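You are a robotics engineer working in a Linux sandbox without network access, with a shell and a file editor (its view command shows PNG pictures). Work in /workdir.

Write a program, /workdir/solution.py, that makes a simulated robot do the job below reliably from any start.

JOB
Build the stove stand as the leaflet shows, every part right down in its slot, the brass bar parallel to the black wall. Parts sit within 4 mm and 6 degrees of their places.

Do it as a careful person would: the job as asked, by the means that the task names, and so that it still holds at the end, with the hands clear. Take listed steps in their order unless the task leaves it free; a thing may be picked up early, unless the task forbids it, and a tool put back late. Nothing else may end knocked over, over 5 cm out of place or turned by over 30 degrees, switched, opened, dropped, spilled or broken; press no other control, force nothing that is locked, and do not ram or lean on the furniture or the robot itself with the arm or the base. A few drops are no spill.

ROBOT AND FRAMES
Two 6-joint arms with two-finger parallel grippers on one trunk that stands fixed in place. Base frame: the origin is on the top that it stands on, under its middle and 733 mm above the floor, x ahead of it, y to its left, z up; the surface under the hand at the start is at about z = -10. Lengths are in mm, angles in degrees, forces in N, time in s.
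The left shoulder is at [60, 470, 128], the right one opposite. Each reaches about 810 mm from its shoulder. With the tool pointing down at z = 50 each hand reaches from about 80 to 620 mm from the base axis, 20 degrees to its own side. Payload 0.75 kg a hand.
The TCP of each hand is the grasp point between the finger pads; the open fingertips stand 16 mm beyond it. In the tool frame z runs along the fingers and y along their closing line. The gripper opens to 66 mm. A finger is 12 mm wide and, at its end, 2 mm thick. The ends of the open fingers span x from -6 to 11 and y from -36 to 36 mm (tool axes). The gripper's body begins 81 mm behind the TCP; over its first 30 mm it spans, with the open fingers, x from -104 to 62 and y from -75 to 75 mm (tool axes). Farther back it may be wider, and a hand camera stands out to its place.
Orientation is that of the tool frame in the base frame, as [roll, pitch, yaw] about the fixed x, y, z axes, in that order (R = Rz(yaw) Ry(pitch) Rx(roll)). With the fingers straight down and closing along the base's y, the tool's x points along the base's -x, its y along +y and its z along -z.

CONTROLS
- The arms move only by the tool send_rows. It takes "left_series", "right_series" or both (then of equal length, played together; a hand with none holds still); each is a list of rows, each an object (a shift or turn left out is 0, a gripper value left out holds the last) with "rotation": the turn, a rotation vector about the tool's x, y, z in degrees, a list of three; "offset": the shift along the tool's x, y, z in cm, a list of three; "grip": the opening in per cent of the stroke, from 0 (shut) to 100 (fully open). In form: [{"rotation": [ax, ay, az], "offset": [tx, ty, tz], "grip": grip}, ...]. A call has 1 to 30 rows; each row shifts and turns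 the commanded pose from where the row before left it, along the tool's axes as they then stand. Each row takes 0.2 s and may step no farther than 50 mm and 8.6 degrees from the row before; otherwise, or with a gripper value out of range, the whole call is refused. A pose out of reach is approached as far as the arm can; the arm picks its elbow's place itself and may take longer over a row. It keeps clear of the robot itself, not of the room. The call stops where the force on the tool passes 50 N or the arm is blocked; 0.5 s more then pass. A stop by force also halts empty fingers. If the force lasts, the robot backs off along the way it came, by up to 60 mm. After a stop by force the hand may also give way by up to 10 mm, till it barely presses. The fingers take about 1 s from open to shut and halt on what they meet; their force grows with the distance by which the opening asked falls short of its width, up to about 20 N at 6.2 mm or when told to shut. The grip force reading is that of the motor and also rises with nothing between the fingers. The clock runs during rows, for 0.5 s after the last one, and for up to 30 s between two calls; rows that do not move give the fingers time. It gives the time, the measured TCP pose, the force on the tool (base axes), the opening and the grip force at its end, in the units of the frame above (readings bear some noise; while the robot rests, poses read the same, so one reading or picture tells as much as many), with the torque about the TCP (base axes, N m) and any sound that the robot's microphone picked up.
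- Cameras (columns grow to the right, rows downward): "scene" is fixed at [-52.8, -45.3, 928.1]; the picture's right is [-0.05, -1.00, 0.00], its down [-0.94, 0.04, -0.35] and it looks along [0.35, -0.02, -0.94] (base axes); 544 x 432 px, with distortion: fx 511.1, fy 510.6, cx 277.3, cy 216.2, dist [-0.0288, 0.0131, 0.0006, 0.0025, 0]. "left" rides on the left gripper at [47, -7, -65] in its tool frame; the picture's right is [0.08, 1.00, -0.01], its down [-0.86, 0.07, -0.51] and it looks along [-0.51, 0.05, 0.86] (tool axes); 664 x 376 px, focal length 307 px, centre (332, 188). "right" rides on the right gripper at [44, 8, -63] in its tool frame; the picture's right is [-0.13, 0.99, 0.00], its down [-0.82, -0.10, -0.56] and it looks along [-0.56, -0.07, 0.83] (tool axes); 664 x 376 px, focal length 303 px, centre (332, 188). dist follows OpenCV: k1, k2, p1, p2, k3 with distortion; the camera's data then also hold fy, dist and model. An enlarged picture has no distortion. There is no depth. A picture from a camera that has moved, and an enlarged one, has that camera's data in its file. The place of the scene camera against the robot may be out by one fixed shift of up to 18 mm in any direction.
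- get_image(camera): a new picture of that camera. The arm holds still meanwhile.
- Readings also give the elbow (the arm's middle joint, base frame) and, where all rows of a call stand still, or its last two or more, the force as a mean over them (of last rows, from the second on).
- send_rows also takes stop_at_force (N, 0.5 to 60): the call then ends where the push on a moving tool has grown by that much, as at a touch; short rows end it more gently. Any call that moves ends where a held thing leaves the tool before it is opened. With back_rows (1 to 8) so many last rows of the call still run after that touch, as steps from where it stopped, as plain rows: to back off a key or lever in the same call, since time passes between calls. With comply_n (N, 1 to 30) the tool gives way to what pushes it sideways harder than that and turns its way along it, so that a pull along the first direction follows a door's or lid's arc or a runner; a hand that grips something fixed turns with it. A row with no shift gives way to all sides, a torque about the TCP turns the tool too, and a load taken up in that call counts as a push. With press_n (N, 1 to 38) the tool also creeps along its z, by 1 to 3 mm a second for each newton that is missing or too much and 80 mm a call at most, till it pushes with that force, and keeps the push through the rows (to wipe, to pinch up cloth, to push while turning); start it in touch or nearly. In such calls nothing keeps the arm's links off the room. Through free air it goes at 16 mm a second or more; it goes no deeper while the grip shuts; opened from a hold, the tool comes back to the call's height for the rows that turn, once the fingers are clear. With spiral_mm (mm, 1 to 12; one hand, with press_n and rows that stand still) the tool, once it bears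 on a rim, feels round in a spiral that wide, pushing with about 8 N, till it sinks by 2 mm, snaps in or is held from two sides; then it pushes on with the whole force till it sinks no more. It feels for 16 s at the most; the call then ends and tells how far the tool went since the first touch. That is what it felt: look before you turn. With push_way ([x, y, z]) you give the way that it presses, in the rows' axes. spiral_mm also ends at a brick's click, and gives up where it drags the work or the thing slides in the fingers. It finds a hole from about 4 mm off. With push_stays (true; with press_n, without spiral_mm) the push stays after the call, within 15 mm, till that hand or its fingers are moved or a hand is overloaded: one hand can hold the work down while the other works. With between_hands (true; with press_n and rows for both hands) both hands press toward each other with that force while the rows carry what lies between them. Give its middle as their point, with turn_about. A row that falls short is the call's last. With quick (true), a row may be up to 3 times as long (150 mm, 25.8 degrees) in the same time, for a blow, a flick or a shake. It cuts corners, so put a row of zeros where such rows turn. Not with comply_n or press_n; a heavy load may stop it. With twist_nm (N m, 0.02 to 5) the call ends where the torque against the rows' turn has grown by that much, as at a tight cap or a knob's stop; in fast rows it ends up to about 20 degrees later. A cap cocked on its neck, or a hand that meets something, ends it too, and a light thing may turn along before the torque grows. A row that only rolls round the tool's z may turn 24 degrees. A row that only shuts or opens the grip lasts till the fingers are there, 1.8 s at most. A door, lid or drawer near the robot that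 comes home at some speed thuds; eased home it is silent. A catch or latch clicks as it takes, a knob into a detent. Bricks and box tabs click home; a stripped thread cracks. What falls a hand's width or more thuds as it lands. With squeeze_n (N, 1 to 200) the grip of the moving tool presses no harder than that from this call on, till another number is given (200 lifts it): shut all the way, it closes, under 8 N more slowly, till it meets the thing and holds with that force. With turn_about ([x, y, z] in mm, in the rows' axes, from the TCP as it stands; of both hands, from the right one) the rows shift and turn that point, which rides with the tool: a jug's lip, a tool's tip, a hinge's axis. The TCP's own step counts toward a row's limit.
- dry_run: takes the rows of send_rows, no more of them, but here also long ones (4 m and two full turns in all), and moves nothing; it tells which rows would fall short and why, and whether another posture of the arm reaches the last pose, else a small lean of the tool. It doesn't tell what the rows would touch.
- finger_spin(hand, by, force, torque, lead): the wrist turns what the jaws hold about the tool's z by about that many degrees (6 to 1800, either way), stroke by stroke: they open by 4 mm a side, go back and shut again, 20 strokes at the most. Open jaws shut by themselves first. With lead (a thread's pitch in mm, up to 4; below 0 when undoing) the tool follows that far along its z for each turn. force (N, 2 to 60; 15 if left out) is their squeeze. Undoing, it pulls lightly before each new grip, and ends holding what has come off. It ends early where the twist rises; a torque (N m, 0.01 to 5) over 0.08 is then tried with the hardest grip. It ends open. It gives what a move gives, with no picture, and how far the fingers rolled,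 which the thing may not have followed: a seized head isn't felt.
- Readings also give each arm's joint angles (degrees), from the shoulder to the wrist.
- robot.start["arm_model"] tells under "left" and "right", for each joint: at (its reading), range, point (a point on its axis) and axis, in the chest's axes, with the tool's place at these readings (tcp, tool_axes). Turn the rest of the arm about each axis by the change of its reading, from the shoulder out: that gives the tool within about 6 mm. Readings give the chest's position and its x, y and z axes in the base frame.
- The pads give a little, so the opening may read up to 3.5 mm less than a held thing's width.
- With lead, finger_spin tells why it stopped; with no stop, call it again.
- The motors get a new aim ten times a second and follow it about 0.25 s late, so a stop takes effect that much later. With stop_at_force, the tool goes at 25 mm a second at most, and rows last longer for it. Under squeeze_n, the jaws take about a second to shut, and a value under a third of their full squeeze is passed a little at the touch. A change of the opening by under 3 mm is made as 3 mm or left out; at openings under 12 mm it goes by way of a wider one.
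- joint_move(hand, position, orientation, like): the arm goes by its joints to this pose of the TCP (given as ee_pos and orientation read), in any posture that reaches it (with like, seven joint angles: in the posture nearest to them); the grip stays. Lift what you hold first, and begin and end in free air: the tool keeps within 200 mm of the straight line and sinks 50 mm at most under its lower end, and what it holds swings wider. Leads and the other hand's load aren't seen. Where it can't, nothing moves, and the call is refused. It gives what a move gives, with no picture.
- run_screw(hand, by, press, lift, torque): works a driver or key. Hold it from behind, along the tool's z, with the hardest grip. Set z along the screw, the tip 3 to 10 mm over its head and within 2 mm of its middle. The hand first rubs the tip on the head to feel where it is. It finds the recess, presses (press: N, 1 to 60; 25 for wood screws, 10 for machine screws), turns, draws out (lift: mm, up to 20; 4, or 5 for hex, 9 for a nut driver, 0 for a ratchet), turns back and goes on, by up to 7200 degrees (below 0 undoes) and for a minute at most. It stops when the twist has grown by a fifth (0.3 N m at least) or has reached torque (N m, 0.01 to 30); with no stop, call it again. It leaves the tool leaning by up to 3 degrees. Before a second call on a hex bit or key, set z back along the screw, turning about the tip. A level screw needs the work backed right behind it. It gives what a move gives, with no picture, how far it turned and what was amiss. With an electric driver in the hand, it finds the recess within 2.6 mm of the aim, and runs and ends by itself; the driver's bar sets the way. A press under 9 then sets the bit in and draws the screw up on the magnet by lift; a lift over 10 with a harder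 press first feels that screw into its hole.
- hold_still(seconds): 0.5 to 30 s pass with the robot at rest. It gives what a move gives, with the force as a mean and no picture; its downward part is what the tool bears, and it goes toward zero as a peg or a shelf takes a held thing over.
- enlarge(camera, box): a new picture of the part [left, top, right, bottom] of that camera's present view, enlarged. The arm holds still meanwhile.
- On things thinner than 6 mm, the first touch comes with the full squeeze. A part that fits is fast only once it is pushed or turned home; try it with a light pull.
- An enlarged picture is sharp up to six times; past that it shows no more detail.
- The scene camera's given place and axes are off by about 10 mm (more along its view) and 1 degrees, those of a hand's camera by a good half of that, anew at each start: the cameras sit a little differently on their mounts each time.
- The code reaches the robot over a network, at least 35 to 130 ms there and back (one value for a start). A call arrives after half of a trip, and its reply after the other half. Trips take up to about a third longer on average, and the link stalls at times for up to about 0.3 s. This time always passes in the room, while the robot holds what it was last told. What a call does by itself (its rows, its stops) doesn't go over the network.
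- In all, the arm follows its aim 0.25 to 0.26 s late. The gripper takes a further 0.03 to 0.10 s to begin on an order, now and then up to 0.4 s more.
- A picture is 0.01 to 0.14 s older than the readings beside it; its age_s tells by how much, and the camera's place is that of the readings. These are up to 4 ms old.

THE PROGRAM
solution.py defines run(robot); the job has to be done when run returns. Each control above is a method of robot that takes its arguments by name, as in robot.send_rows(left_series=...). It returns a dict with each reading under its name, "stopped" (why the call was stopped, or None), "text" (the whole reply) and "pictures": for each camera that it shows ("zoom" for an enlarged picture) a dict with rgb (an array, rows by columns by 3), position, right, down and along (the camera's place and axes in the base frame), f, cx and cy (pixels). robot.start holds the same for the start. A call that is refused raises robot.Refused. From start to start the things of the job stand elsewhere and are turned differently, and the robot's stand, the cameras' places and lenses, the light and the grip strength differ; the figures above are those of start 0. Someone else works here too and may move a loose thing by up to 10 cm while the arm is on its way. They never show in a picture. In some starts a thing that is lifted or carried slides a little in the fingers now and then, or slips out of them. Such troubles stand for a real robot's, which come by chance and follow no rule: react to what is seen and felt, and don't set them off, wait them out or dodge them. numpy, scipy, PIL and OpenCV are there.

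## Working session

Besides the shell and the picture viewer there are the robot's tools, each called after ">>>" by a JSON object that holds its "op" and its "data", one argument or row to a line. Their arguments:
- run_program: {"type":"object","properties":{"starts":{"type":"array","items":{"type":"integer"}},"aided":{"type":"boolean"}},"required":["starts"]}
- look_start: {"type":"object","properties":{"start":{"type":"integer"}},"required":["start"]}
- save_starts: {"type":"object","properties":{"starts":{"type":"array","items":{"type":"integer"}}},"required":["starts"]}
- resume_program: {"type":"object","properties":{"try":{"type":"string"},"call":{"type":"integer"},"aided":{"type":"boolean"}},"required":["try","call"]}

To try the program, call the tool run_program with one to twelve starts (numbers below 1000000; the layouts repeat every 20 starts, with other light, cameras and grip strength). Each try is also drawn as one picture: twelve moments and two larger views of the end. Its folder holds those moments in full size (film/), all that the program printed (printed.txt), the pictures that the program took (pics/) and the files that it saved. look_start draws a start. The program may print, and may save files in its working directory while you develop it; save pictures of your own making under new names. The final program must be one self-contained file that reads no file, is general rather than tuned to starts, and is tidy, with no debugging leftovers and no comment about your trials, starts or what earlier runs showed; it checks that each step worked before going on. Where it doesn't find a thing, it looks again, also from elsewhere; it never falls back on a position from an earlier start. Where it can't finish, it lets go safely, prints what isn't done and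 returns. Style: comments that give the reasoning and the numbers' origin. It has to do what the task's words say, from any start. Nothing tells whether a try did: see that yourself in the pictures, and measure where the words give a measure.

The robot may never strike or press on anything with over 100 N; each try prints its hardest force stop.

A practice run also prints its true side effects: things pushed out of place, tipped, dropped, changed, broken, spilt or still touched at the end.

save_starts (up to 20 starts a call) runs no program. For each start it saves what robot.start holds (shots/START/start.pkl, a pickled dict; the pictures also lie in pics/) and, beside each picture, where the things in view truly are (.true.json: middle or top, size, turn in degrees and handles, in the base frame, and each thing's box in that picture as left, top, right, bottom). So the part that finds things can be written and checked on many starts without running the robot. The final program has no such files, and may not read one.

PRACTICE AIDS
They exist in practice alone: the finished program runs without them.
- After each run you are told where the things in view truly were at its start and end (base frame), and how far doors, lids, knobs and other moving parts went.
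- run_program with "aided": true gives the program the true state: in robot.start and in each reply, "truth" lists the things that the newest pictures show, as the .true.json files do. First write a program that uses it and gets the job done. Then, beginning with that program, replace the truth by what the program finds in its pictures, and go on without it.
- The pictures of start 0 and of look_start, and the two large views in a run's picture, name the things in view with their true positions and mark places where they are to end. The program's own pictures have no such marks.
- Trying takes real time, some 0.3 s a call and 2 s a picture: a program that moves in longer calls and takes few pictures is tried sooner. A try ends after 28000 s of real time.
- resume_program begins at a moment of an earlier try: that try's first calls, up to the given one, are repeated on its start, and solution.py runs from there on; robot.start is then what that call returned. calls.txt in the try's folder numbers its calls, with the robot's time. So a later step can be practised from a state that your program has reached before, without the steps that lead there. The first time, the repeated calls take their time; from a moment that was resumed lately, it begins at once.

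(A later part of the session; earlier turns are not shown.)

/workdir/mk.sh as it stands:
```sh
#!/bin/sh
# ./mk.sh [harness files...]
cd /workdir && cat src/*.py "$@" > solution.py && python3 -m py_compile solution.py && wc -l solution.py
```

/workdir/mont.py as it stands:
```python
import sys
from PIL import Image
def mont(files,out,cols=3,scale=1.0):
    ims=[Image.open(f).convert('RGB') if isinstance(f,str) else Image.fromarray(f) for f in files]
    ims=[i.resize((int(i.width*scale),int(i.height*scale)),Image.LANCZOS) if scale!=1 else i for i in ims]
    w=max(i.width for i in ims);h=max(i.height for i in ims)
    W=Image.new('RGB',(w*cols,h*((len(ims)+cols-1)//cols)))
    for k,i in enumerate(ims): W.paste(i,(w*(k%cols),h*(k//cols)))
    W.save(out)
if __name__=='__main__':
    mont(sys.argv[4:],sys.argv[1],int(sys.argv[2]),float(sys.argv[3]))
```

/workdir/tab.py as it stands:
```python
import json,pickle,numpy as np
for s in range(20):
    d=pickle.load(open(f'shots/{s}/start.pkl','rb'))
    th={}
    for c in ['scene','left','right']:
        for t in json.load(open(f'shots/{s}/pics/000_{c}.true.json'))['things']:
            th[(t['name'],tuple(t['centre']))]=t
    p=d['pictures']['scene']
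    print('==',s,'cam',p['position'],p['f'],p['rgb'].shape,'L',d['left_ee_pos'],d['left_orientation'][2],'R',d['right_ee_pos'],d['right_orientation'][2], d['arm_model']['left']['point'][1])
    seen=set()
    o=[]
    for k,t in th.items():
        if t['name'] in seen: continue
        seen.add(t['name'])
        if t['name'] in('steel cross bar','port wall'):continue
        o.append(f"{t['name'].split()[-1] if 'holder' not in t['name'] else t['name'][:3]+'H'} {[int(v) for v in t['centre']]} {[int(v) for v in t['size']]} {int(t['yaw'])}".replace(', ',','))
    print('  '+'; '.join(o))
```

```bash
cd /workdir && ./mk.sh dev/h0.py && python3 tab.py 2>/dev/null | head -40
```

```text
1769 solution.py
== 0 cam [-52.8 -45.3 928.1] 511.1 (432, 544, 3) L [350.7, 34.0, 203.2] 179.7 R [353.9, -219.6, 205.2] -179.8 [60.0, 470.0, 0.0]
  foot [267,-64,1] [131,131,21] 10; dish [171,223,-3] [51,51,14] 68; burner [170,85,6] [46,46,31] 158; post [365,222,36] [16,16,81] 96; wall [348,-411,26] [82,2,61] 164; bar [394,-252,10] [112,2,19] 164; leaflet [538,54,115] [366,182,249] -91; plaH [371,-331,-1] [201,131,17] -106; posH [371,156,0] [183,52,19] -84
== 1 cam [154.7 207.  971.6] 434.3 (432, 544, 3) L [351.1, 34.6, 207.6] 179.8 R [331.0, -253.0, 254.6] -179.8 [60.0, 470.0, 0.0]
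  foot [421,-88,5] [172,172,27] -92; dish [223,110,0] [66,66,18] 136; burner [201,9,12] [61,61,41] 35; post [403,249,51] [21,21,106] 97; wall [257,-464,38] [108,2,80] 163; bar [321,-257,18] [146,3,25] 163; posH [413,163,4] [240,69,25] -83; plaH [289,-360,3] [263,172,23] -107; leaflet [693,9,134] [482,218,286] -104
== 2 cam [-136.4 -150.7 1276. ] 550.8 (432, 544, 3) L [361.5, 207.9, 212.9] 179.8 R [318.5, -149.8, 212.9] 180.0 [60.0, 470.0, 0.0]
  foot [270,16,8] [154,154,25] 4; dish [509,213,4] [59,59,16] -127; burner [225,238,15] [54,54,37] 58; post [392,328,50] [18,18,95] -11; wall [266,-334,38] [96,2,72] -167; bar [223,-145,20] [131,3,23] -167; posH [368,255,7] [215,61,23] -108; plaH [245,-240,6] [235,154,20] -77; leaflet [575,-70,128] [417,191,264] -103
== 3 cam [-14.  -55.  970.1] 436.1 (432, 544, 3) L [322.3, 143.2, 270.9] 179.7 R [272.0, -95.7, 268.8] -179.8 [60.0, 470.0, 0.0]
  foot [225,63,10] [152,152,24] 76; dish [286,240,6] [59,59,16] -148; burner [365,-65,16] [54,54,37] 161; post [420,236,51] [18,18,94] 149; wall [228,-330,39] [95,2,71] 166; bar [276,-143,21] [130,3,22] 166; posH [409,213,9] [213,61,22] -115; plaH [252,-236,8] [233,152,20] -104; leaflet [648,28,136] [436,218,276] -112
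== 4 cam [ 91.9 -20.9 986.8] 433.0 (432, 544, 3) L [325.4, 133.2, 206.3] 179.7 R [320.7, -145.3, 232.1] -179.8 [60.0, 470.0, 0.0]
  foot [233,3,3] [141,141,23] -176; dish [430,11,-1] [54,54,15] -2; burner [227,182,8] [50,50,34] -29; post [328,344,41] [17,17,87] 101; wall [246,-305,30] [88,2,66] 148; bar [340,-153,13] [120,2,21] 148; posH [341,275,2] [197,56,21] -79; plaH [293,-229,1] [216,141,19] -122; leaflet [579,-78,124] [410,184,266] -100
== 5 cam [-143.6 -461.2  769.1] 531.6 (432, 544, 3) L [294.6, 195.9, 285.5] 179.9 R [342.5, -82.4, 211.1] -179.6 [60.0, 470.0, 0.0]
  foot [185,61,8] [145,145,23] -69; dish [164,254,4] [56,56,15] 169; burner [355,39,13] [51,51,35] -81; post [377,327,47] [17,17,90] 77; wall [267,-311,36] [91,2,68] 166; bar [312,-134,18] [124,2,21] 166; plaH [289,-222,6] [222,145,19] -104; posH [360,257,7] [203,58,21] -103; leaflet [586,136,125] [386,180,258] -93
== 6 cam [2.000e-01 2.000e+01 9.491e+02] 424.8 (432, 544, 3) L [382.3, 165.6, 208.7] 179.7 R [322.7, -143.6, 236.7] -179.8 [60.0, 470.0, 0.0]
  foot [276,18,5] [153,153,24] 22; dish [388,102,1] [59,59,16] 10; burner [150,275,11] [54,54,37] -116; post [348,326,46] [18,18,95] 104; wall [414,-363,34] [96,2,71] -143; bar [299,-207,16] [130,3,22] -143; posH [366,252,4] [214,61,22] -76; plaH [356,-285,3] [234,153,20] -53; leaflet [699,-8,140] [481,191,294] -77
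== 7 cam [ 130.4  390.6 1006.9] 487.2 (432, 544, 3) L [343.6, 76.9, 213.9] 179.7 R [370.0, -192.9, 215.0] -179.8 [60.0, 470.0, 0.0]
  foot [193,-54,11] [162,162,26] -167; dish [317,187,6] [63,63,17] -123; burner [576,395,17] [57,57,39] -70; post [452,181,54] [19,19,100] 104; wall [425,-332,42] [101,2,76] 5; bar [405,-128,22] [138,3,24] -174; plaH [415,-230,8] [248,162,22] -84; posH [480,105,9] [227,65,24] -70; leaflet [673,-62,131] [471,201,267] -100
== 8 cam [ 59.9  36.6 916.5] 535.8 (432, 544, 3) L [351.4, 282.8, 270.8] 179.9 R [341.8, -84.6, 212.1] -179.7 [60.0, 470.0, 0.0]
  foot [340,83,9] [133,133,21] 101; dish [214,203,6] [51,51,14] -167; burner [253,351,14] [47,47,32] 162; post [427,334,45] [16,16,82] 78; wall [383,-238,35] [83,2,62] -178; bar [377,-70,19] [113,2,19] -178; plaH [380,-154,7] [203,133,18] -88; posH [413,269,8] [186,53,19] -102; leaflet [595,59,116] [363,182,235] -80
== 9 cam [ -6.6 109.6 957.9] 480.5 (432, 544, 3) L [362.8, 205.6, 215.6] 179.7 R [321.5, -144.4, 215.0] -179.7 [60.0, 470.0, 0.0]
  foot [213,-1,11] [138,138,22] -172; dish [361,-5,7] [53,53,15] -85; burner [267,259,16] [49,49,33] -93; post [398,334,48] [17,17,86] 87; wall [306,-318,37] [87,2,64] -168; bar [269,-147,21] [118,2,20] -168; posH [395,265,10] [193,55,20] -93; plaH [287,-232,9] [212,138,18] -78; leaflet [558,-17,130] [403,182,260] -95
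== 10 cam [-282.  -597.7  433.8] 546.7 (432, 544, 3) L [324.1, 138.8, 210.0] 179.6 R [332.5, -116.3, 210.0] -179.7 [60.0, 470.0, 0.0]
  foot [285,-26,6] [134,134,21] -69; dish [157,220,2] [52,52,14] 36; burner [120,23,11] [47,47,32] 19; post [367,311,42] [16,16,83] 79; wall [144,-344,32] [84,2,62] -179; bar [140,-175,15] [114,2,20] -179; leaflet [512,-115,118] [386,189,246] -101; posH [359,245,5] [187,54,20] -97; plaH [142,-260,4] [205,134,18] -89
== 11 cam [212.6 197.7 994.9] 455.1 (432, 544, 3) L [344.5, 72.4, 206.3] 179.7 R [303.5, -181.4, 283.7] -179.8 [60.0, 470.0, 0.0]
  foot [439,-70,3] [150,150,24] -114; dish [205,181,-1] [58,58,16] -153; burner [465,371,9] [53,53,36] 177; post [569,194,44] [18,18,93] 152; wall [399,-416,32] [94,2,70] -175; bar [383,-226,14] [128,3,22] -175; posH [530,130,2] [211,60,22] -121; plaH [391,-321,1] [231,150,20] -85; leaflet [725,-10,118] [405,208,254] -94
== 12 cam [-264.   473.   734.7] 435.6 (432, 544, 3) L [294.6, 195.5, 283.5] 179.8 R [344.4, -72.7, 207.0] -179.7 [60.0, 470.0, 0.0]
  foot [240,3,4] [140,140,22] 105; dish [-50,280,1] [54,54,15] 109; burner [107,-4,10] [49,49,34] -16; post [226,343,42] [17,17,87] 93; wall [374,-293,31] [88,2,65] -152; bar [290,-137,15] [119,2,21] -152; leaflet [474,98,125] [370,171,264] -75; plaH [332,-215,3] [214,140,19] -62; posH [230,274,3] [196,56,21] -87
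== 13 cam [-17.7   8.5 998.6] 498.4 (432, 544, 3) L [339.2, 96.2, 241.3] 179.8 R [367.4, -195.9, 207.8] -179.9 [60.0, 470.0, 0.0]
  foot [408,-60,5] [141,141,22] -93; dish [224,-74,1] [54,54,15] -83; burner [271,376,10] [50,50,34] -78; post [254,275,43] [17,17,87] 179; wall [405,-414,32] [88,2,66] 169; bar [440,-239,15] [120,2,21] 169; plaH [423,-326,3] [215,141,19] -101; posH [255,204,4] [197,56,21] -89; leaflet [617,11,120] [390,192,253] -92
== 14 cam [ -59.5   96.4 1068.1] 358.5 (432, 544, 3) L [395.8, 470.8, 265.1] 179.9 R [368.2, -437.9, 270.7] -179.9 [60.0, 470.0, 0.0]
  foot [216,-110,8] [151,151,24] 34; dish [372,-136,4] [58,58,16] 53; burner [444,-51,14] [53,53,36] -9; post [283,196,49] [18,18,94] -12; wall [235,-540,37] [95,2,70] 169; bar [271,-352,19] [129,3,22] 169; plaH [253,-446,6] [231,151,20] -101
== 15 cam [ -906.2 -1119.7  1585.1] 573.1 (432, 544, 3) L [323.8, 139.1, 216.2] 179.7 R [278.9, -74.9, 274.2] -179.8 [60.0, 470.0, 0.0]
  foot [270,73,12] [148,148,24] 98; dish [503,-16,8] [57,57,16] -6; burner [205,347,18] [52,52,36] -174; post [476,346,52] [18,18,92] -172; wall [548,-392,40] [93,2,69] -151; bar [457,-229,23] [126,2,22] -151; posH [489,273,11] [207,59,22] -80; leaflet [706,84,129] [408,217,257] -101; plaH [503,-311,10] [227,148,20] -61
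== 16 cam [-125.   144.9 1316.1] 556.3 (432, 544, 3) L [322.4, 142.8, 235.9] 179.7 R [310.2, -168.0, 243.9] -179.7 [60.0, 470.0, 0.0]
  foot [360,-19,11] [169,169,27] 80; dish [365,411,6] [65,65,18] -5; burner [197,299,17] [60,60,41] -39; post [418,293,56] [20,20,105] 82; wall [198,-359,43] [106,2,79] 152; bar [297,-169,23] [144,3,25] 152; posH [404,210,10] [237,68,25] -99; plaH [247,-264,8] [259,169,23] -118; leaflet [687,-159,135] [471,217,276] -101
== 17 cam [-333.7  435.8  577.5] 573.1 (432, 544, 3) L [300.3, 290.7, 266.9] 179.9 R [288.2, -15.6, 230.2] -179.8 [60.0, 470.0, 0.0]
  foot [370,126,6] [146,146,23] -167; dish [231,152,2] [56,56,16] 112; burner [183,319,12] [52,52,35] 11; post [273,416,45] [17,17,90] 93; wall [323,-254,34] [91,2,68] -168; bar [284,-73,16] [124,2,21] -168; posH [283,344,5] [204,58,21] -82; plaH [303,-163,4] [224,146,19] -78; leaflet [606,26,135] [401,212,283] -78
== 18 cam [-56.4  49.6 950.3] 497.5 (432, 544, 3) L [369.2, 194.1, 210.8] 179.8 R [333.5, -114.9, 250.3] -179.8 [60.0, 470.0, 0.0]
  foot [297,5,7] [136,136,22] 167; dish [219,399,3] [53,53,15] -112; burner [107,228,12] [48,48,33] -51; post [369,271,44] [16,16,85] 157; wall [281,-306,33] [85,2,64] -168; bar [247,-136,17] [116,2,20] -168; posH [340,209,6] [191,55,20] -115; leaflet [586,133,120] [385,172,248] -88; plaH [264,-221,5] [209,136,18] -78
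== 19 cam [-315.9 -953.9 1302.1] 545.3 (432, 544, 3) L [333.2, 114.1, 240.3] 179.7 R [316.3, -155.1, 233.4] -179.8 [60.0, 470.0, 0.0]
  foot [331,6,7] [149,149,24] 158; dish [180,70,3] [58,58,16] 142; burner [318,395,13] [53,53,36] 136; post [376,308,47] [18,18,92] 89; wall [261,-337,36] [93,2,70] -170; bar [228,-151,18] [127,2,22] -170; plaH [245,-244,5] [228,149,20] -80; posH [375,234,6] [209,60,22] -91; leaflet [596,-36,131] [400,173,271] -83
```

>>> {"op": "run_program", "data": {
  "starts": [62,64]
}}

```text
start 62: the program ran to its end; ended at 752 s after 494 calls; force stops 0; side effects: none; picture: runs/020_start62/film.png
truly, at the start (base frame, mm): cast foot middle [270.0, 16.0, 8.0], turned 4.0 degrees; priming dish middle [509.0, 213.0, 4.0], turned -127.0 degrees; purple burner middle [225.0, 238.0, 15.0], turned 58.0 degrees; grooved post middle [392.0, 328.0, 50.0], turned -11.0 degrees; grooved post middle [376.0, 280.0, 50.0], turned 72.0 degrees; grooved post middle [360.0, 231.0, 50.0], turned 72.0 degrees; grooved post middle [345.0, 182.0, 50.0], turned 72.0 degrees; vented wall middle [266.0, -334.0, 38.0], turned -167.0 degrees; vented wall middle [258.0, -297.0, 38.0], turned -167.0 degrees; vented wall middle [249.0, -259.0, 38.0], turned -167.0 degrees; port wall middle [241.0, -223.0, 38.0], turned -167.0 degrees; brass cross bar middle [223.0, -145.0, 20.0], turned -167.0 degrees; steel cross bar middle [231.0, -183.0, 20.0], turned -167.0 degrees; post holder middle [368.0, 255.0, 7.0], turned -108.0 degrees; plate holder middle [245.0, -240.0, 6.0], turned -77.0 degrees; leaflet middle [575.0, -70.0, 128.0], turned -103.0 degrees
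truly, at the end (base frame, mm): cast foot middle [272.0, -13.0, 8.0], turned 3.0 degrees; priming dish middle [273.0, -13.0, 23.0], turned 178.0 degrees; purple burner middle [272.0, -14.0, 35.0], turned 91.0 degrees; grooved post middle [328.0, -63.0, 49.0], turned 93.0 degrees; grooved post middle [222.0, -69.0, 49.0], turned 3.0 degrees; grooved post middle [322.0, 43.0, 49.0], turned 3.0 degrees; grooved post middle [216.0, 37.0, 49.0], turned 3.0 degrees; vented wall middle [270.0, 41.0, 57.0], turned 3.0 degrees; vented wall middle [326.0, -9.0, 57.0], turned 94.0 degrees; vented wall middle [275.0, -66.0, 57.0], turned -177.0 degrees; port wall middle [219.0, -15.0, 57.0], turned -87.0 degrees; brass cross bar middle [273.0, -12.0, 91.0], turned -87.0 degrees; steel cross bar middle [274.0, -11.0, 91.0], turned -177.0 degrees; post holder middle [366.0, 256.0, 7.0], turned -107.0 degrees; plate holder middle [245.0, -243.0, 6.0], turned -77.0 degrees
The stand is built.

start 64: the program ran to its end; ended at 786 s after 488 calls; force stops 0; side effects: none; picture: runs/020_start64/film.png
truly, at the start (base frame, mm): cast foot middle [233.0, 3.0, 3.0], turned -176.0 degrees; priming dish middle [430.0, 11.0, -1.0], turned -2.0 degrees; purple burner middle [227.0, 182.0, 8.0], turned -29.0 degrees; grooved post middle [328.0, 344.0, 41.0], turned 101.0 degrees; grooved post middle [337.0, 298.0, 41.0], turned 101.0 degrees; grooved post middle [346.0, 252.0, 41.0], turned -169.0 degrees; grooved post middle [354.0, 206.0, 41.0], turned 101.0 degrees; vented wall middle [246.0, -305.0, 30.0], turned 148.0 degrees; vented wall middle [264.0, -274.0, 30.0], turned 148.0 degrees; vented wall middle [283.0, -244.0, 30.0], turned -31.0 degrees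; port wall middle [301.0, -215.0, 30.0], turned 148.0 degrees; brass cross bar middle [340.0, -153.0, 13.0], turned 148.0 degrees; steel cross bar middle [321.0, -183.0, 13.0], turned 148.0 degrees; plate holder middle [293.0, -229.0, 1.0], turned -122.0 degrees; leaflet middle [579.0, -78.0, 124.0], turned -100.0 degrees; post holder middle [341.0, 275.0, 2.0], turned -79.0 degrees
truly, at the end (base frame, mm): cast foot middle [233.0, 3.0, 3.0], turned -176.0 degrees; priming dish middle [233.0, 2.0, 16.0], turned -119.0 degrees; purple burner middle [233.0, 2.0, 27.0], turned -25.0 degrees; grooved post middle [188.0, -49.0, 40.0], turned 4.0 degrees; grooved post middle [182.0, 48.0, 40.0], turned 4.0 degrees; grooved post middle [279.0, 54.0, 40.0], turned -176.0 degrees; grooved post middle [285.0, -43.0, 40.0], turned 94.0 degrees; vented wall middle [230.0, 51.0, 47.0], turned 4.0 degrees; vented wall middle [282.0, 6.0, 47.0], turned -86.0 degrees; vented wall middle [236.0, -46.0, 47.0], turned 4.0 degrees; port wall middle [185.0, 0.0, 47.0], turned -87.0 degrees; brass cross bar middle [233.0, 3.0, 79.0], turned -86.0 degrees; steel cross bar middle [233.0, 3.0, 79.0], turned -176.0 degrees; post holder middle [339.0, 276.0, 2.0], turned -80.0 degrees; plate holder middle [286.0, -239.0, 1.0], turned -122.0 degrees
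The stand is built.
```

View /workdir/runs/020_start62/film.png

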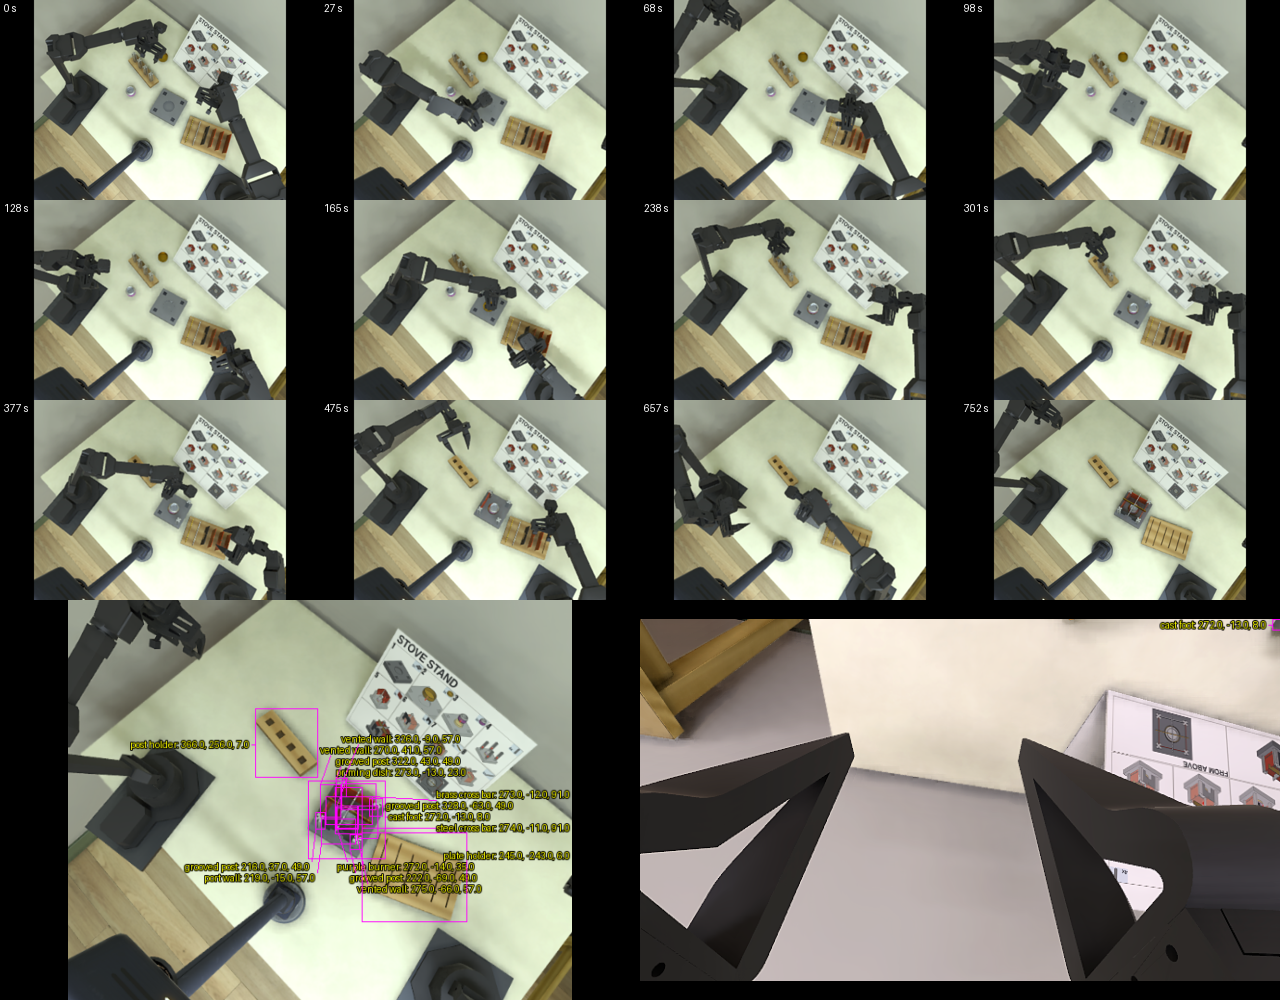

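```bash
cd /workdir && cp solution.py old/solution_020.py && for s in 62 64; do echo == $s; grep -E "TROUBLE|REPLY|ENTRY|PLAN|candidate|slots|DRAG|leaflet|joints|mount|stretch" runs/020_start$s/log.txt | cut -c1-200; done; ls runs/020_start62
```

```text
== 62
[9] mount left [ 2.34 -2.43 -8.79] 1.0
[29] mount right [-7.18 -1.75 11.62] 1.0
[44] joints 12 [264.79  15.78  -2.71   4.7    1.82] [0.57 0.52 0.51 0.8  0.41 0.33]
[62] candidate plate holder 0.74 [ 242. -240.] 105.0
[64] slots [(0.33, np.float64(0.0)), (0.53, np.float64(0.0)), (0.72, np.float64(0.0)), (0.95, np.float64(0.7)), (0.96, np.float64(0.675)), (0.9, np.float64(0.975))] [np.float64(0.1), np.float64(1.0)] 
[64] candidate post holder 0.78 [359. 258.] 72.0
[66] leaflet 0.52 [470. -81.] -102.0 [np.int64(-256), np.int64(181)]
[66] candidate burner 0.97 [218. 240.] 0.0
[68] candidate dish 0.9 [500. 213.] 0.0
[70] stretch 18.5 -135.38
[70] PLAN dish left 0.02 0.0
[87] ENTRY dish True [-0.41 -0.6  -4.74  0.23  0.04  0.28] [-0.1  0.3 10.8]
[94] stretch 18.4 -126.6
[94] PLAN burner left 0.03 0.0
[110] ENTRY burner True [ 0.37 -0.22 -7.96  0.4   0.01  0.04] [ 0.6 -0.1  2.2]
[118] stretch 18.86 18.86
[118] DRAG 18.86 -10.0 [-52.94 -52.94  13.24] [ -7.95 -24.9   -0.06  -0.    -0.01   5.71]
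[133] stretch -3.14 -3.14
[133] PLAN post left 0.51 16.0
[156] ENTRY post False [ 0.21  0.32 -2.29  0.07 -0.33  0.34] [0.  0.7 5. ]
[165] ENTRY post False [ 0.47  1.86 -1.96  0.59 -0.23  0.35] [ 1.3 -2.7  9.4]
[171] ENTRY post True [ 0.28 -0.13 -6.68 -0.22 -0.22  0.24] [0.6 0.1 1.3]
[180] PLAN post left 0.24 8.0
[202] ENTRY post True [-0.15  0.11 -5.72  0.05  0.08 -0.02] [ 0.1 -1.   1.6]
[211] PLAN post left 0.03 0.0
[229] ENTRY post True [ 0.16  0.34 -6.07 -0.2   0.22  0.05] [ 0.5 -0.9  1.1]
[239] PLAN post left 0.02 0.0
[258] ENTRY post True [-0.06  0.61 -6.29  0.08  0.14 -0.18] [ 0.9 -0.7  1.9]
[267] PLAN red wall right 0.59 16.0
[286] ENTRY wall True [ 0.35  0.24 -9.36  0.31 -0.06  0.34] [-0.1  1.9  1.8]
[298] PLAN red wall right 0.24 8.0
[320] ENTRY wall True [ 0.43  0.07 -6.23  0.35 -0.4   0.17] [0.9 1.2 2.3]
[335] ENTRY wall True [-0.28  0.02 -6.05 -0.48 -0.08  0.18] [0.8 1.4 1.4]
[351] ENTRY wall True [-0.32  0.05 -7.17  0.16  0.1   0.12] [0.4 0.9 3.2]
[365] ENTRY wall True [ 0.5   0.4  -7.74 -0.09  0.06 -0.14] [-0.1 -0.3  1. ]
[377] PLAN red wall right 0.06 0.0
[395] ENTRY wall True [ 0.2  -0.01 -6.84 -0.13  0.35  0.  ] [-0.4  0.4  2.2]
[407] PLAN black wall right 0.03 0.0
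[428] ENTRY wall True [-0.53 -0.37 -5.75  0.15  0.32 -0.  ] [0.7 1.1 3.3]
[440] PLAN brass bar right 0.38 0.0
[458] ENTRY bar True [-0.81 -0.35 -6.51  0.14  0.21  0.06] [-1.2 -1.5  0.2]
[466] PLAN steel bar right 0.11 0.0
[484] ENTRY bar True [ 0.52  0.33 -7.44 -0.14 -0.15  0.3 ] [0.2 0.7 2.1]
== 64
[9] mount left [ 4.59 -4.99  4.86] 0.97
[29] mount right [ 4.15  2.09 -0.02] 0.99
[44] joints 12 [230.45   0.71  -7.23   4.17  -6.73] [0.32 0.45 0.52 0.49 0.36 0.34]
[62] candidate plate holder 0.76 [ 290. -231.] 60.0
[64] slots [(0.86, np.float64(0.95)), (0.95, np.float64(0.95)), (0.93, np.float64(0.95)), (0.95, np.float64(0.0)), (0.51, np.float64(0.0)), (0.09, np.float64(0.0))] [np.float64(0.0), np.float64(1.0)] 
[64] candidate post holder 0.7 [335. 270.] 102.0
[66] leaflet 0.55 [482. -87.] -100.0 [np.int64(-250), np.int64(190)]
[66] candidate burner 0.87 [224. 180.] 0.0
[68] candidate dish 0.79 [425.  12.] 0.0
[70] stretch -12.43 -135.29
[70] PLAN dish left 0.19 8.0
[88] ENTRY dish True [ 0.3  -0.07 -5.43  0.37 -0.14  0.19] [ 0.6 -1.6  4.2]
[95] stretch -11.83 -128.55
[95] PLAN burner left 0.02 0.0
[111] ENTRY burner True [-0.35  0.72 -7.83  0.29 -0.14  0.27] [-0.3 -0.8  1.4]
[119] stretch -12.42 -12.42
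[119] PLAN post left 0.23 8.0
[142] ENTRY post False [ 3.83  0.42  0.17  0.3  -0.97 -0.03] [ 1.6 -4.6 13.8]
[154] ENTRY post True [ 2.09 -0.31 -6.69  0.16 -0.5   0.06] [0.3 1.5 1.6]
[163] PLAN post left 0.08 0.0
[187] ENTRY post True [-0.52  0.08 -5.18  0.1   0.04  0.12] [ 0.7 -2.2  2.5]
[196] PLAN post left 0.04 0.0
[213] ENTRY post True [-0.4  -0.53 -7.11 -0.05  0.15  0.15] [ 1.9 -2.3  1.8]
[222] PLAN post left 0.03 0.0
[241] ENTRY post True [-0.46  1.55 -6.2   0.2  -0.31  0.38] [ 0.4 -1.9  2.5]
[250] PLAN red wall right 0.43 16.0
[271] ENTRY wall True [-0.55 -0.51 -7.42 -0.54  0.11  0.08] [1.2 3.2 2.4]
[282] PLAN red wall right 0.14 0.0
[303] ENTRY wall True [ 1.01 -0.32 -6.47  0.01 -0.49  0.14] [1.1 1.5 1.6]
[314] PLAN red wall right 0.1 0.0
[333] ENTRY wall True [-0.42 -0.26 -6.13  0.11 -0.1   0.17] [-0.2  1.3  1.2]
[344] PLAN black wall right 0.07 0.0
[364] ENTRY wall True [-0.75  0.07 -7.15  0.31 -0.09  0.08] [-0.1  1.7  2.5]
[378] ENTRY wall True [ 0.6   0.16 -6.87 -0.01 -0.18 -0.05] [0.9 2.2 1.7]
[383] TROUBLE the black wall doesn't show in the fingers
[387] PLAN black wall right 0.02 7.32
[397] ENTRY wall True [ 0.02  0.92 -7.06  0.34  0.04  0.1 ] [0.8 2.3 2.7]
[413] ENTRY wall True [ 0.54  0.52 -8.88  0.19 -0.65  0.24] [1.2 3.1 2.1]
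[424] PLAN brass bar right 0.07 0.0
[446] ENTRY bar True [ 0.53 -0.28 -7.58  0.27 -0.39 -0.04] [1.4 1.7 1.4]
[454] PLAN steel bar right 0.1 0.0
[478] ENTRY bar True [-0.02 -0.03 -5.98  0.27  0.44  0.08] [0.1 1.6 1.1]
calls.txt
ck118.pkl
ck180.pkl
ck211.pkl
ck239.pkl
ck267.pkl
ck298.pkl
ck377.pkl
ck407.pkl
ck440.pkl
ck466.pkl
ck70.pkl
ck94.pkl
film
film.png
log.txt
ov
pics
printed.txt
solution.py
start.pkl
```

```bash
cd /workdir && awk -F'[][]' '$2>=296 && $2<=377' runs/020_start62/log.txt | grep -v "^\[[0-9]*\]     " | cut -c1-200; echo; awk -F'[][]' '$2>=344 && $2<=424' runs/020_start64/log.txt | grep -v "^\[[0-9]*\]     " | cut -c1-200
```

```text
[298] seated? red wall [-1.01 -0.49  0.2 ] [-0.42 -0.02  0.47]
[298] CHECKPOINT 7 466.8
[298] PLAN red wall right 0.24 8.0
[299] route right 0 21.29 30
[301] watch 1.88 1.58
[301] route left 0 22 30
[301] route left 0 22 30
[308] at [-0.28 -1.02 -0.94  0.2  -0.15 -0.27]
[309] shut [-0.62 -0.55 -0.58  0.11 -0.26 -0.27] 1.3 2.55
[310] route right 150 22 30
[311] watch 1.88 1.87
[313] grip [ 0.07 -0.92  0.94 -0.08 -0.04  0.39] [0.78, 0.78, 0.51, 0.47]
[316] grip [ 0.32 -0.07  0.21 -0.05 -0.26 -0.07] [0.78, 0.76, 0.56, 0.59]
[316] tops post [array([53.15, -0.12, -0.  ]), array([-52.85,  -0.02,  -0.32])]
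[317]   align [-1.5  -0.02  0.24] -1.34 2.87
[318]   align [ 0.62 -0.18 -0.1 ] -1.78 1.13
[319]   align [0.5 0.2 0.1] -1.69 0.94
[319] aligned [-0.16  0.49  2.29  0.46 -0.31  0.09]
[320] ENTRY wall True [ 0.43  0.07 -6.23  0.35 -0.4   0.17] [0.9 1.2 2.3]
[321] down [  0.14   0.79 -27.72   0.32  -0.59   0.12] 75.34 0.51 [-0.1  0.4  2.6]
[322] down [  0.52   0.74 -49.4    0.4   -0.59   0.27] 75.34 0.83 [0.1 1.1 2. ]
[323] down [ -0.26   0.32 -71.69   0.29  -0.46   0.35] 75.34 0.54 [0.6 0.6 2.2]
[324] down [ -1.62   1.16 -74.84   0.54   0.01   0.37] 75.34 5.04 [ 1.7  2.6 11.4]
[326] grip [-5.88 -0.13 -0.45 -0.62  0.04 -0.17] [0.66, 0.7, 0.51, 0.54]
[326] seated? red wall [-7.64  0.38 -0.16] [-0.27 -0.04  0.36]
[332] grip [5.8  0.16 0.53 0.59 0.   0.28] [0.72, 0.73, 0.53, 0.53]
[332] tops post [array([52.79, -0.4 , -0.06]), array([-53.  ,  -0.38,  -0.33])]
[333]   align [-0.87 -0.11  0.14] -2.07 1.68
[334]   align [-0.07  0.3   0.11] -1.55 0.3
[334] aligned [-0.3  -0.07  2.45 -0.48 -0.07  0.11]
[335] ENTRY wall True [-0.28  0.02 -6.05 -0.48 -0.08  0.18] [0.8 1.4 1.4]
[336] down [  0.05   0.14 -27.11  -0.28   0.     0.33] 75.34 0.93 [1.1 1.2 2.2]
[337] down [  0.63   0.65 -50.3   -0.33  -0.28   0.18] 75.34 0 [1.6 2.2 2.2]
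[338] down [  0.66   0.46 -70.75  -0.15  -0.18   0.11] 75.34 1.55 [0.  0.7 1.6]
[339] down [ -0.9    1.41 -75.01   0.08   0.1    0.13] 75.34 5.88 [ 1.1  1.5 12. ]
[341] grip [-7.28 -0.   -0.42  0.14 -0.74 -1.9 ] [0.61, 0.68, 0.58, 0.55]
[341] seated? red wall [-8.82  0.72 -0.03] [ 0.17 -0.66 -1.63]
[347] grip [ 7.05  0.18 -0.11 -0.16  0.8   1.81] [0.72, 0.73, 0.56, 0.51]
[347] tops post [array([52.91, -0.3 , -0.04]), array([-53.06,  -0.5 ,  -0.32])]
[349]   align [ 0.07 -1.16  0.11] -0.15 1.17
[350]   align [-0.42  0.05 -0.07] 0.22 0.83
[350] aligned [-0.07 -0.44  4.23  0.16  0.11 -0.07]
[351] ENTRY wall True [-0.32  0.05 -7.17  0.16  0.1   0.12] [0.4 0.9 3.2]
[352] down [  0.28  -0.14 -28.96   0.23  -0.01   0.38] 75.34 0.22 [0.7 0.6 1.9]
[353] down [  0.87   0.39 -50.73   0.31  -0.1    0.12] 75.34 0.45 [0.6 1.4 2.5]
[354] down [  0.09   0.26 -72.69   0.38  -0.08   0.06] 75.34 0.48 [-0.4  1.1  1.9]
[355] down [ -0.98   0.88 -75.46   0.51   0.2    0.18] 75.34 4.36 [2.1 2.4 9.6]
[357] grip [-3.21  0.06  0.12  0.19 -0.4  -1.27] [0.64, 0.71, 0.59, 0.54]
[357] seated? red wall [-4.39 -0.26  0.01] [ 0.62 -0.24 -0.95]
[363] grip [ 3.6   0.03  0.2  -0.5   0.2   1.25] [0.71, 0.71, 0.53, 0.49]
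[363] tops post [array([53.01, -0.11, -0.02]), array([-53.18,  -0.41,  -0.29])]
[364] aligned [-0.03 -0.24  5.17 -0.06  0.26 -0.23]
[365] ENTRY wall True [ 0.5   0.4  -7.74 -0.09  0.06 -0.14] [-0.1 -0.3  1. ]
[366] down [ -0.1    0.77 -29.13  -0.1    0.06   0.02] 75.34 0.61 [0.1 0.4 3.3]
[367] down [  0.25   0.75 -50.5   -0.03  -0.04   0.16] 75.34 1.23 [1.2 1.4 2.4]
[368] down [  0.37   0.74 -72.66   0.06   0.07   0.01] 75.34 1.07 [0.1 1.6 1.9]
[369] down [ -1.01   1.39 -75.02   0.29   0.35   0.01] 75.34 5.39 [ 1.5 -0.8 10.5]
[371] grip [-2.37 -0.2  -0.24  0.06 -0.09 -0.48] [0.67, 0.7, 0.59, 0.57]
[371] seated? red wall [-3.16  0.32 -0.01] [ 0.27  0.11 -0.06]
[377] seated? red wall [-1.04  0.55  0.87] [0.11 0.53 0.52]
[377] CHECKPOINT 8 584.0
[377] PLAN red wall right 0.06 0.0

[344] seated? red wall [-0.94 -0.24  0.36] [0.33 0.15 0.61]
[344] CHECKPOINT 9 560.1
[344] PLAN black wall right 0.07 0.0
[345] route right 0 22 30
[346] watch 1.82 1.67
[352] at [-1.32 -0.3  -0.78 -0.25 -0.22 -0.46]
[353] shut [-1.35 -0.53  0.44 -0.06 -0.12 -0.17] 1.3 2.33
[354] route right 150 22 30
[356] watch 1.82 1.67
[358] grip [-0.61  0.91  0.96  0.06  0.33 -0.12] [0.85, 0.85, 0.62, 0.59]
[361] grip [-0.07  0.14  0.3   0.03 -0.12 -0.26] [0.86, 0.87, 0.76, 0.61]
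[361] tops post [array([48.38,  0.19, -0.1 ]), array([-48.75,   0.35,  -0.31])]
[362]   align [ 0.46 -0.64 -0.35] -0.31 1.13
[363]   align [-0.44  0.53  0.06] -0.91 0.75
[363] aligned [-0.55 -0.41  3.09  0.22  0.09  0.06]
[364] ENTRY wall True [-0.75  0.07 -7.15  0.31 -0.09  0.08] [-0.1  1.7  2.5]
[365] down [ -0.23   0.1  -29.12   0.36  -0.08   0.39] 69.02 0.04 [0.7 1.  2.6]
[366] down [  0.83   0.42 -50.97   0.41  -0.11  -0.02] 69.02 0.18 [0.5 1.  2.8]
[367] down [ -0.44   0.93 -69.15   0.44   0.01   0.3 ] 69.02 4.0 [ 1.3  1.4 10.5]
[369] grip [-2.66 -0.72 -4.79 -1.13  3.19  0.1 ] [0.75, 0.78, 0.78, 0.73]
[369] seated? black wall [-1.16  0.2  -4.92] [-0.69  2.87  0.27]
[375] grip [-1.82  1.34 -8.97  0.4   4.02 -0.13] [0.61, 0.56, 0.7, 0.58]
[375] tops post [array([48.27,  0.45, -0.11]), array([-48.62,   0.47,  -0.3 ])]
[377]   align [-0.01 -0.1  -0.19] -1.8 0.28
[377] aligned [ 0.1  -0.03  2.21 -0.02 -0.07 -0.19]
[378] ENTRY wall True [ 0.6   0.16 -6.87 -0.01 -0.18 -0.05] [0.9 2.2 1.7]
[379] down [ -0.16   0.93 -27.04   0.07  -0.17   0.15] 69.02 1.83 [0.2 0.5 2.3]
[380] down [  0.53   0.73 -49.5   -0.07  -0.06   0.16] 69.02 1.37 [0.2 0.8 1.5]
[381] down [ -0.13   1.   -71.39  -0.02   0.    -0.04] 69.02 1.48 [-0.3  0.4  2.2]
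[383] TROUBLE the black wall doesn't show in the fingers
[387] CHECKPOINT 9 624.9
[387] PLAN black wall right 0.02 7.32
[387] route right 0 22 30
[388] watch 1.86 1.73
[390] grip [-3.66 -0.28  1.92  0.06  4.3   0.16] [0.67, 0.56, 0.48]
[393] grip [-0.37 -0.1   1.93  0.12 -0.55 -0.04] [0.73, 0.62, 0.57]
[393] tops post [array([48.03,  0.38,  0.03]), array([-48.51,   0.52,  -0.34])]
[395]   align [-0.58 -0.98 -0.14] -1.12 1.26
[396]   align [ 0.35  0.81 -0.06] 0.11 0.78
[396] aligned [-0.78  0.4   4.1   0.33  0.25 -0.06]
[397] ENTRY wall True [ 0.02  0.92 -7.06  0.34  0.04  0.1 ] [0.8 2.3 2.7]
[398] down [  0.41   1.01 -28.74   0.33  -0.05   0.31] 69.02 0.32 [1.  1.3 1.7]
[399] down [  1.56   1.05 -52.89   0.32  -0.41   0.01] 69.02 0 [0.6 1.5 1.9]
[400] down [  0.69   1.09 -72.11   0.37  -0.19   0.3 ] 69.02 0.91 [0.5 1.7 1.4]
[402] grip [-1.2   0.9  -7.05  0.16 -0.78  0.03] [0.61, 0.52, 0.77]
[402] seated? black wall [ -0.49   1.52 -10.13] [ 0.54 -0.97  0.16]
[408] grip [-2.22 -0.66  4.35 -0.12  4.98 -0.1 ] [0.62, 0.5]
[408] tops post [array([47.75,  0.36,  0.21]), array([-48.41,   0.71,  -0.37])]
[410]   align [-1.03 -2.99 -0.13] -3.94 2.92
[411]   align [ 0.92 -0.76  0.02] -4.07 1.46
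[412]   align [ 0.47 -0.29  0.15] -3.08 0.93
[412] aligned [ 0.32  0.45  0.97  0.25 -0.34  0.15]
[413] ENTRY wall True [ 0.54  0.52 -8.88  0.19 -0.65  0.24] [1.2 3.1 2.1]
[414] down [  0.25   0.18 -33.32   0.09  -0.65   0.29] 69.02 0 [1.  4.  1.9]
[415] down [  0.46   0.37 -52.66   0.06  -0.44   0.5 ] 69.02 2.66 [0.7 1.6 1.9]
[416] down [  0.61   0.72 -72.64   0.23  -0.48   0.11] 69.02 3.03 [1.6 1.  2.3]
[418] grip [-1.   -0.07  1.52  0.17 -0.55  0.13] [0.82, 0.58, 0.63]
[418] seated? black wall [-1.29  0.7  -2.18] [ 0.36 -1.04 -0.16]
[424] seated? black wall [0.01 0.12 0.6 ] [0.28 0.1  0.11]
[424] CHECKPOINT 10 673.6
[424] PLAN brass bar right 0.07 0.0
```

```bash
cd /workdir && ls runs/020_start64/ov | grep -E "^03(58|61|69|75)"; python3 mont.py /tmp/m.png 2 1.0 runs/020_start64/ov/0361_black_wall?.jpg runs/020_start64/ov/0369_black_wall?.jpg runs/020_start62/ov/0326_red_wall?.jpg; awk -F'[][]' '$2>=361 && $2<=375' runs/020_start64/log.txt | grep "^\[[0-9]*\]     " | cut -c1-200
```

```text
0358_black_wall0.jpg
0358_black_wall1.jpg
0358_foot0.jpg
0361_black_wall0.jpg
0361_black_wall1.jpg
0361_foot0.jpg
0361_post0.jpg
0361_post1.jpg
0369_black_wall0.jpg
0369_black_wall1.jpg
0369_foot0.jpg
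0375_black_wall0.jpg
0375_black_wall1.jpg
0375_foot0.jpg
0375_post0.jpg
0375_post1.jpg
[361]     foot [ 0.82 -0.63  2.13  0.14 -0.    0.1 ] sup 0.92 460
[361]     black wall [-0.07  0.14  0.31  0.03 -0.12 -0.25] sup 0.86 293
[361]     black wall [-0.02  0.14  8.3   0.03 -0.12 -0.26] sup 0.87 298
[361]     black wall [ 0.1  -0.44  5.17 -1.29 -0.18 -0.06] sup 0.76 241
[361]     black wall [ 0.13  0.81  2.03  0.77 -0.13 -0.31] sup 0.61 191
[361]     post [ 0.05 -0.25  0.04 -0.16 -0.03 -0.82] sup 0.95 353
[361]     post [ 0.28  0.3  -0.04  0.2  -0.35 -0.33] sup 0.97 324
[368]     foot [ 0.7   0.62 -0.26  0.32  0.    0.05] sup 0.84 152
[369]     foot [ 0.23 -1.31  2.26 -0.13  0.04  0.08] sup 0.91 334
[369]     black wall [ 0.07 -0.34  0.21 -0.05  0.09 -0.12] sup 0.75 82
[369]     black wall [-0.13  1.12  4.22  0.45  0.28 -0.52] sup 0.78 69
[369]     black wall [-2.6  -0.63 11.21 -1.13  3.19  0.1 ] sup 0.78 69
[369]     black wall [ 1.67  1.07  8.03 -0.69 -1.61 -0.41] sup 0.73 73
[374]     foot [-0.63 -0.91  0.68 -0.15  0.04 -0.  ] sup 0.85 398
[375]     foot [ 0.14 -0.61  1.77 -0.01  0.    0.01] sup 0.93 466
[375]     black wall [-4.58 -1.37  9.3   2.35  0.49  0.57] sup 0.61 205
[375]     black wall [ 0.26  2.23  1.43  3.65 -1.69 -0.2 ] sup 0.56 199
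[375]     black wall [-1.8   1.31  7.03  0.4   4.02 -0.13] sup 0.7 212
[375]     black wall [ 0.08  1.76  5.67  2.15 -0.93 -0.22] sup 0.58 179
[375]     post [-0.19  0.06 -0.01  0.12 -0.05  0.88] sup 0.95 445
[375]     post [ 0.03  0.1   0.01 -0.01 -0.1  -0.19] sup 0.96 309
```

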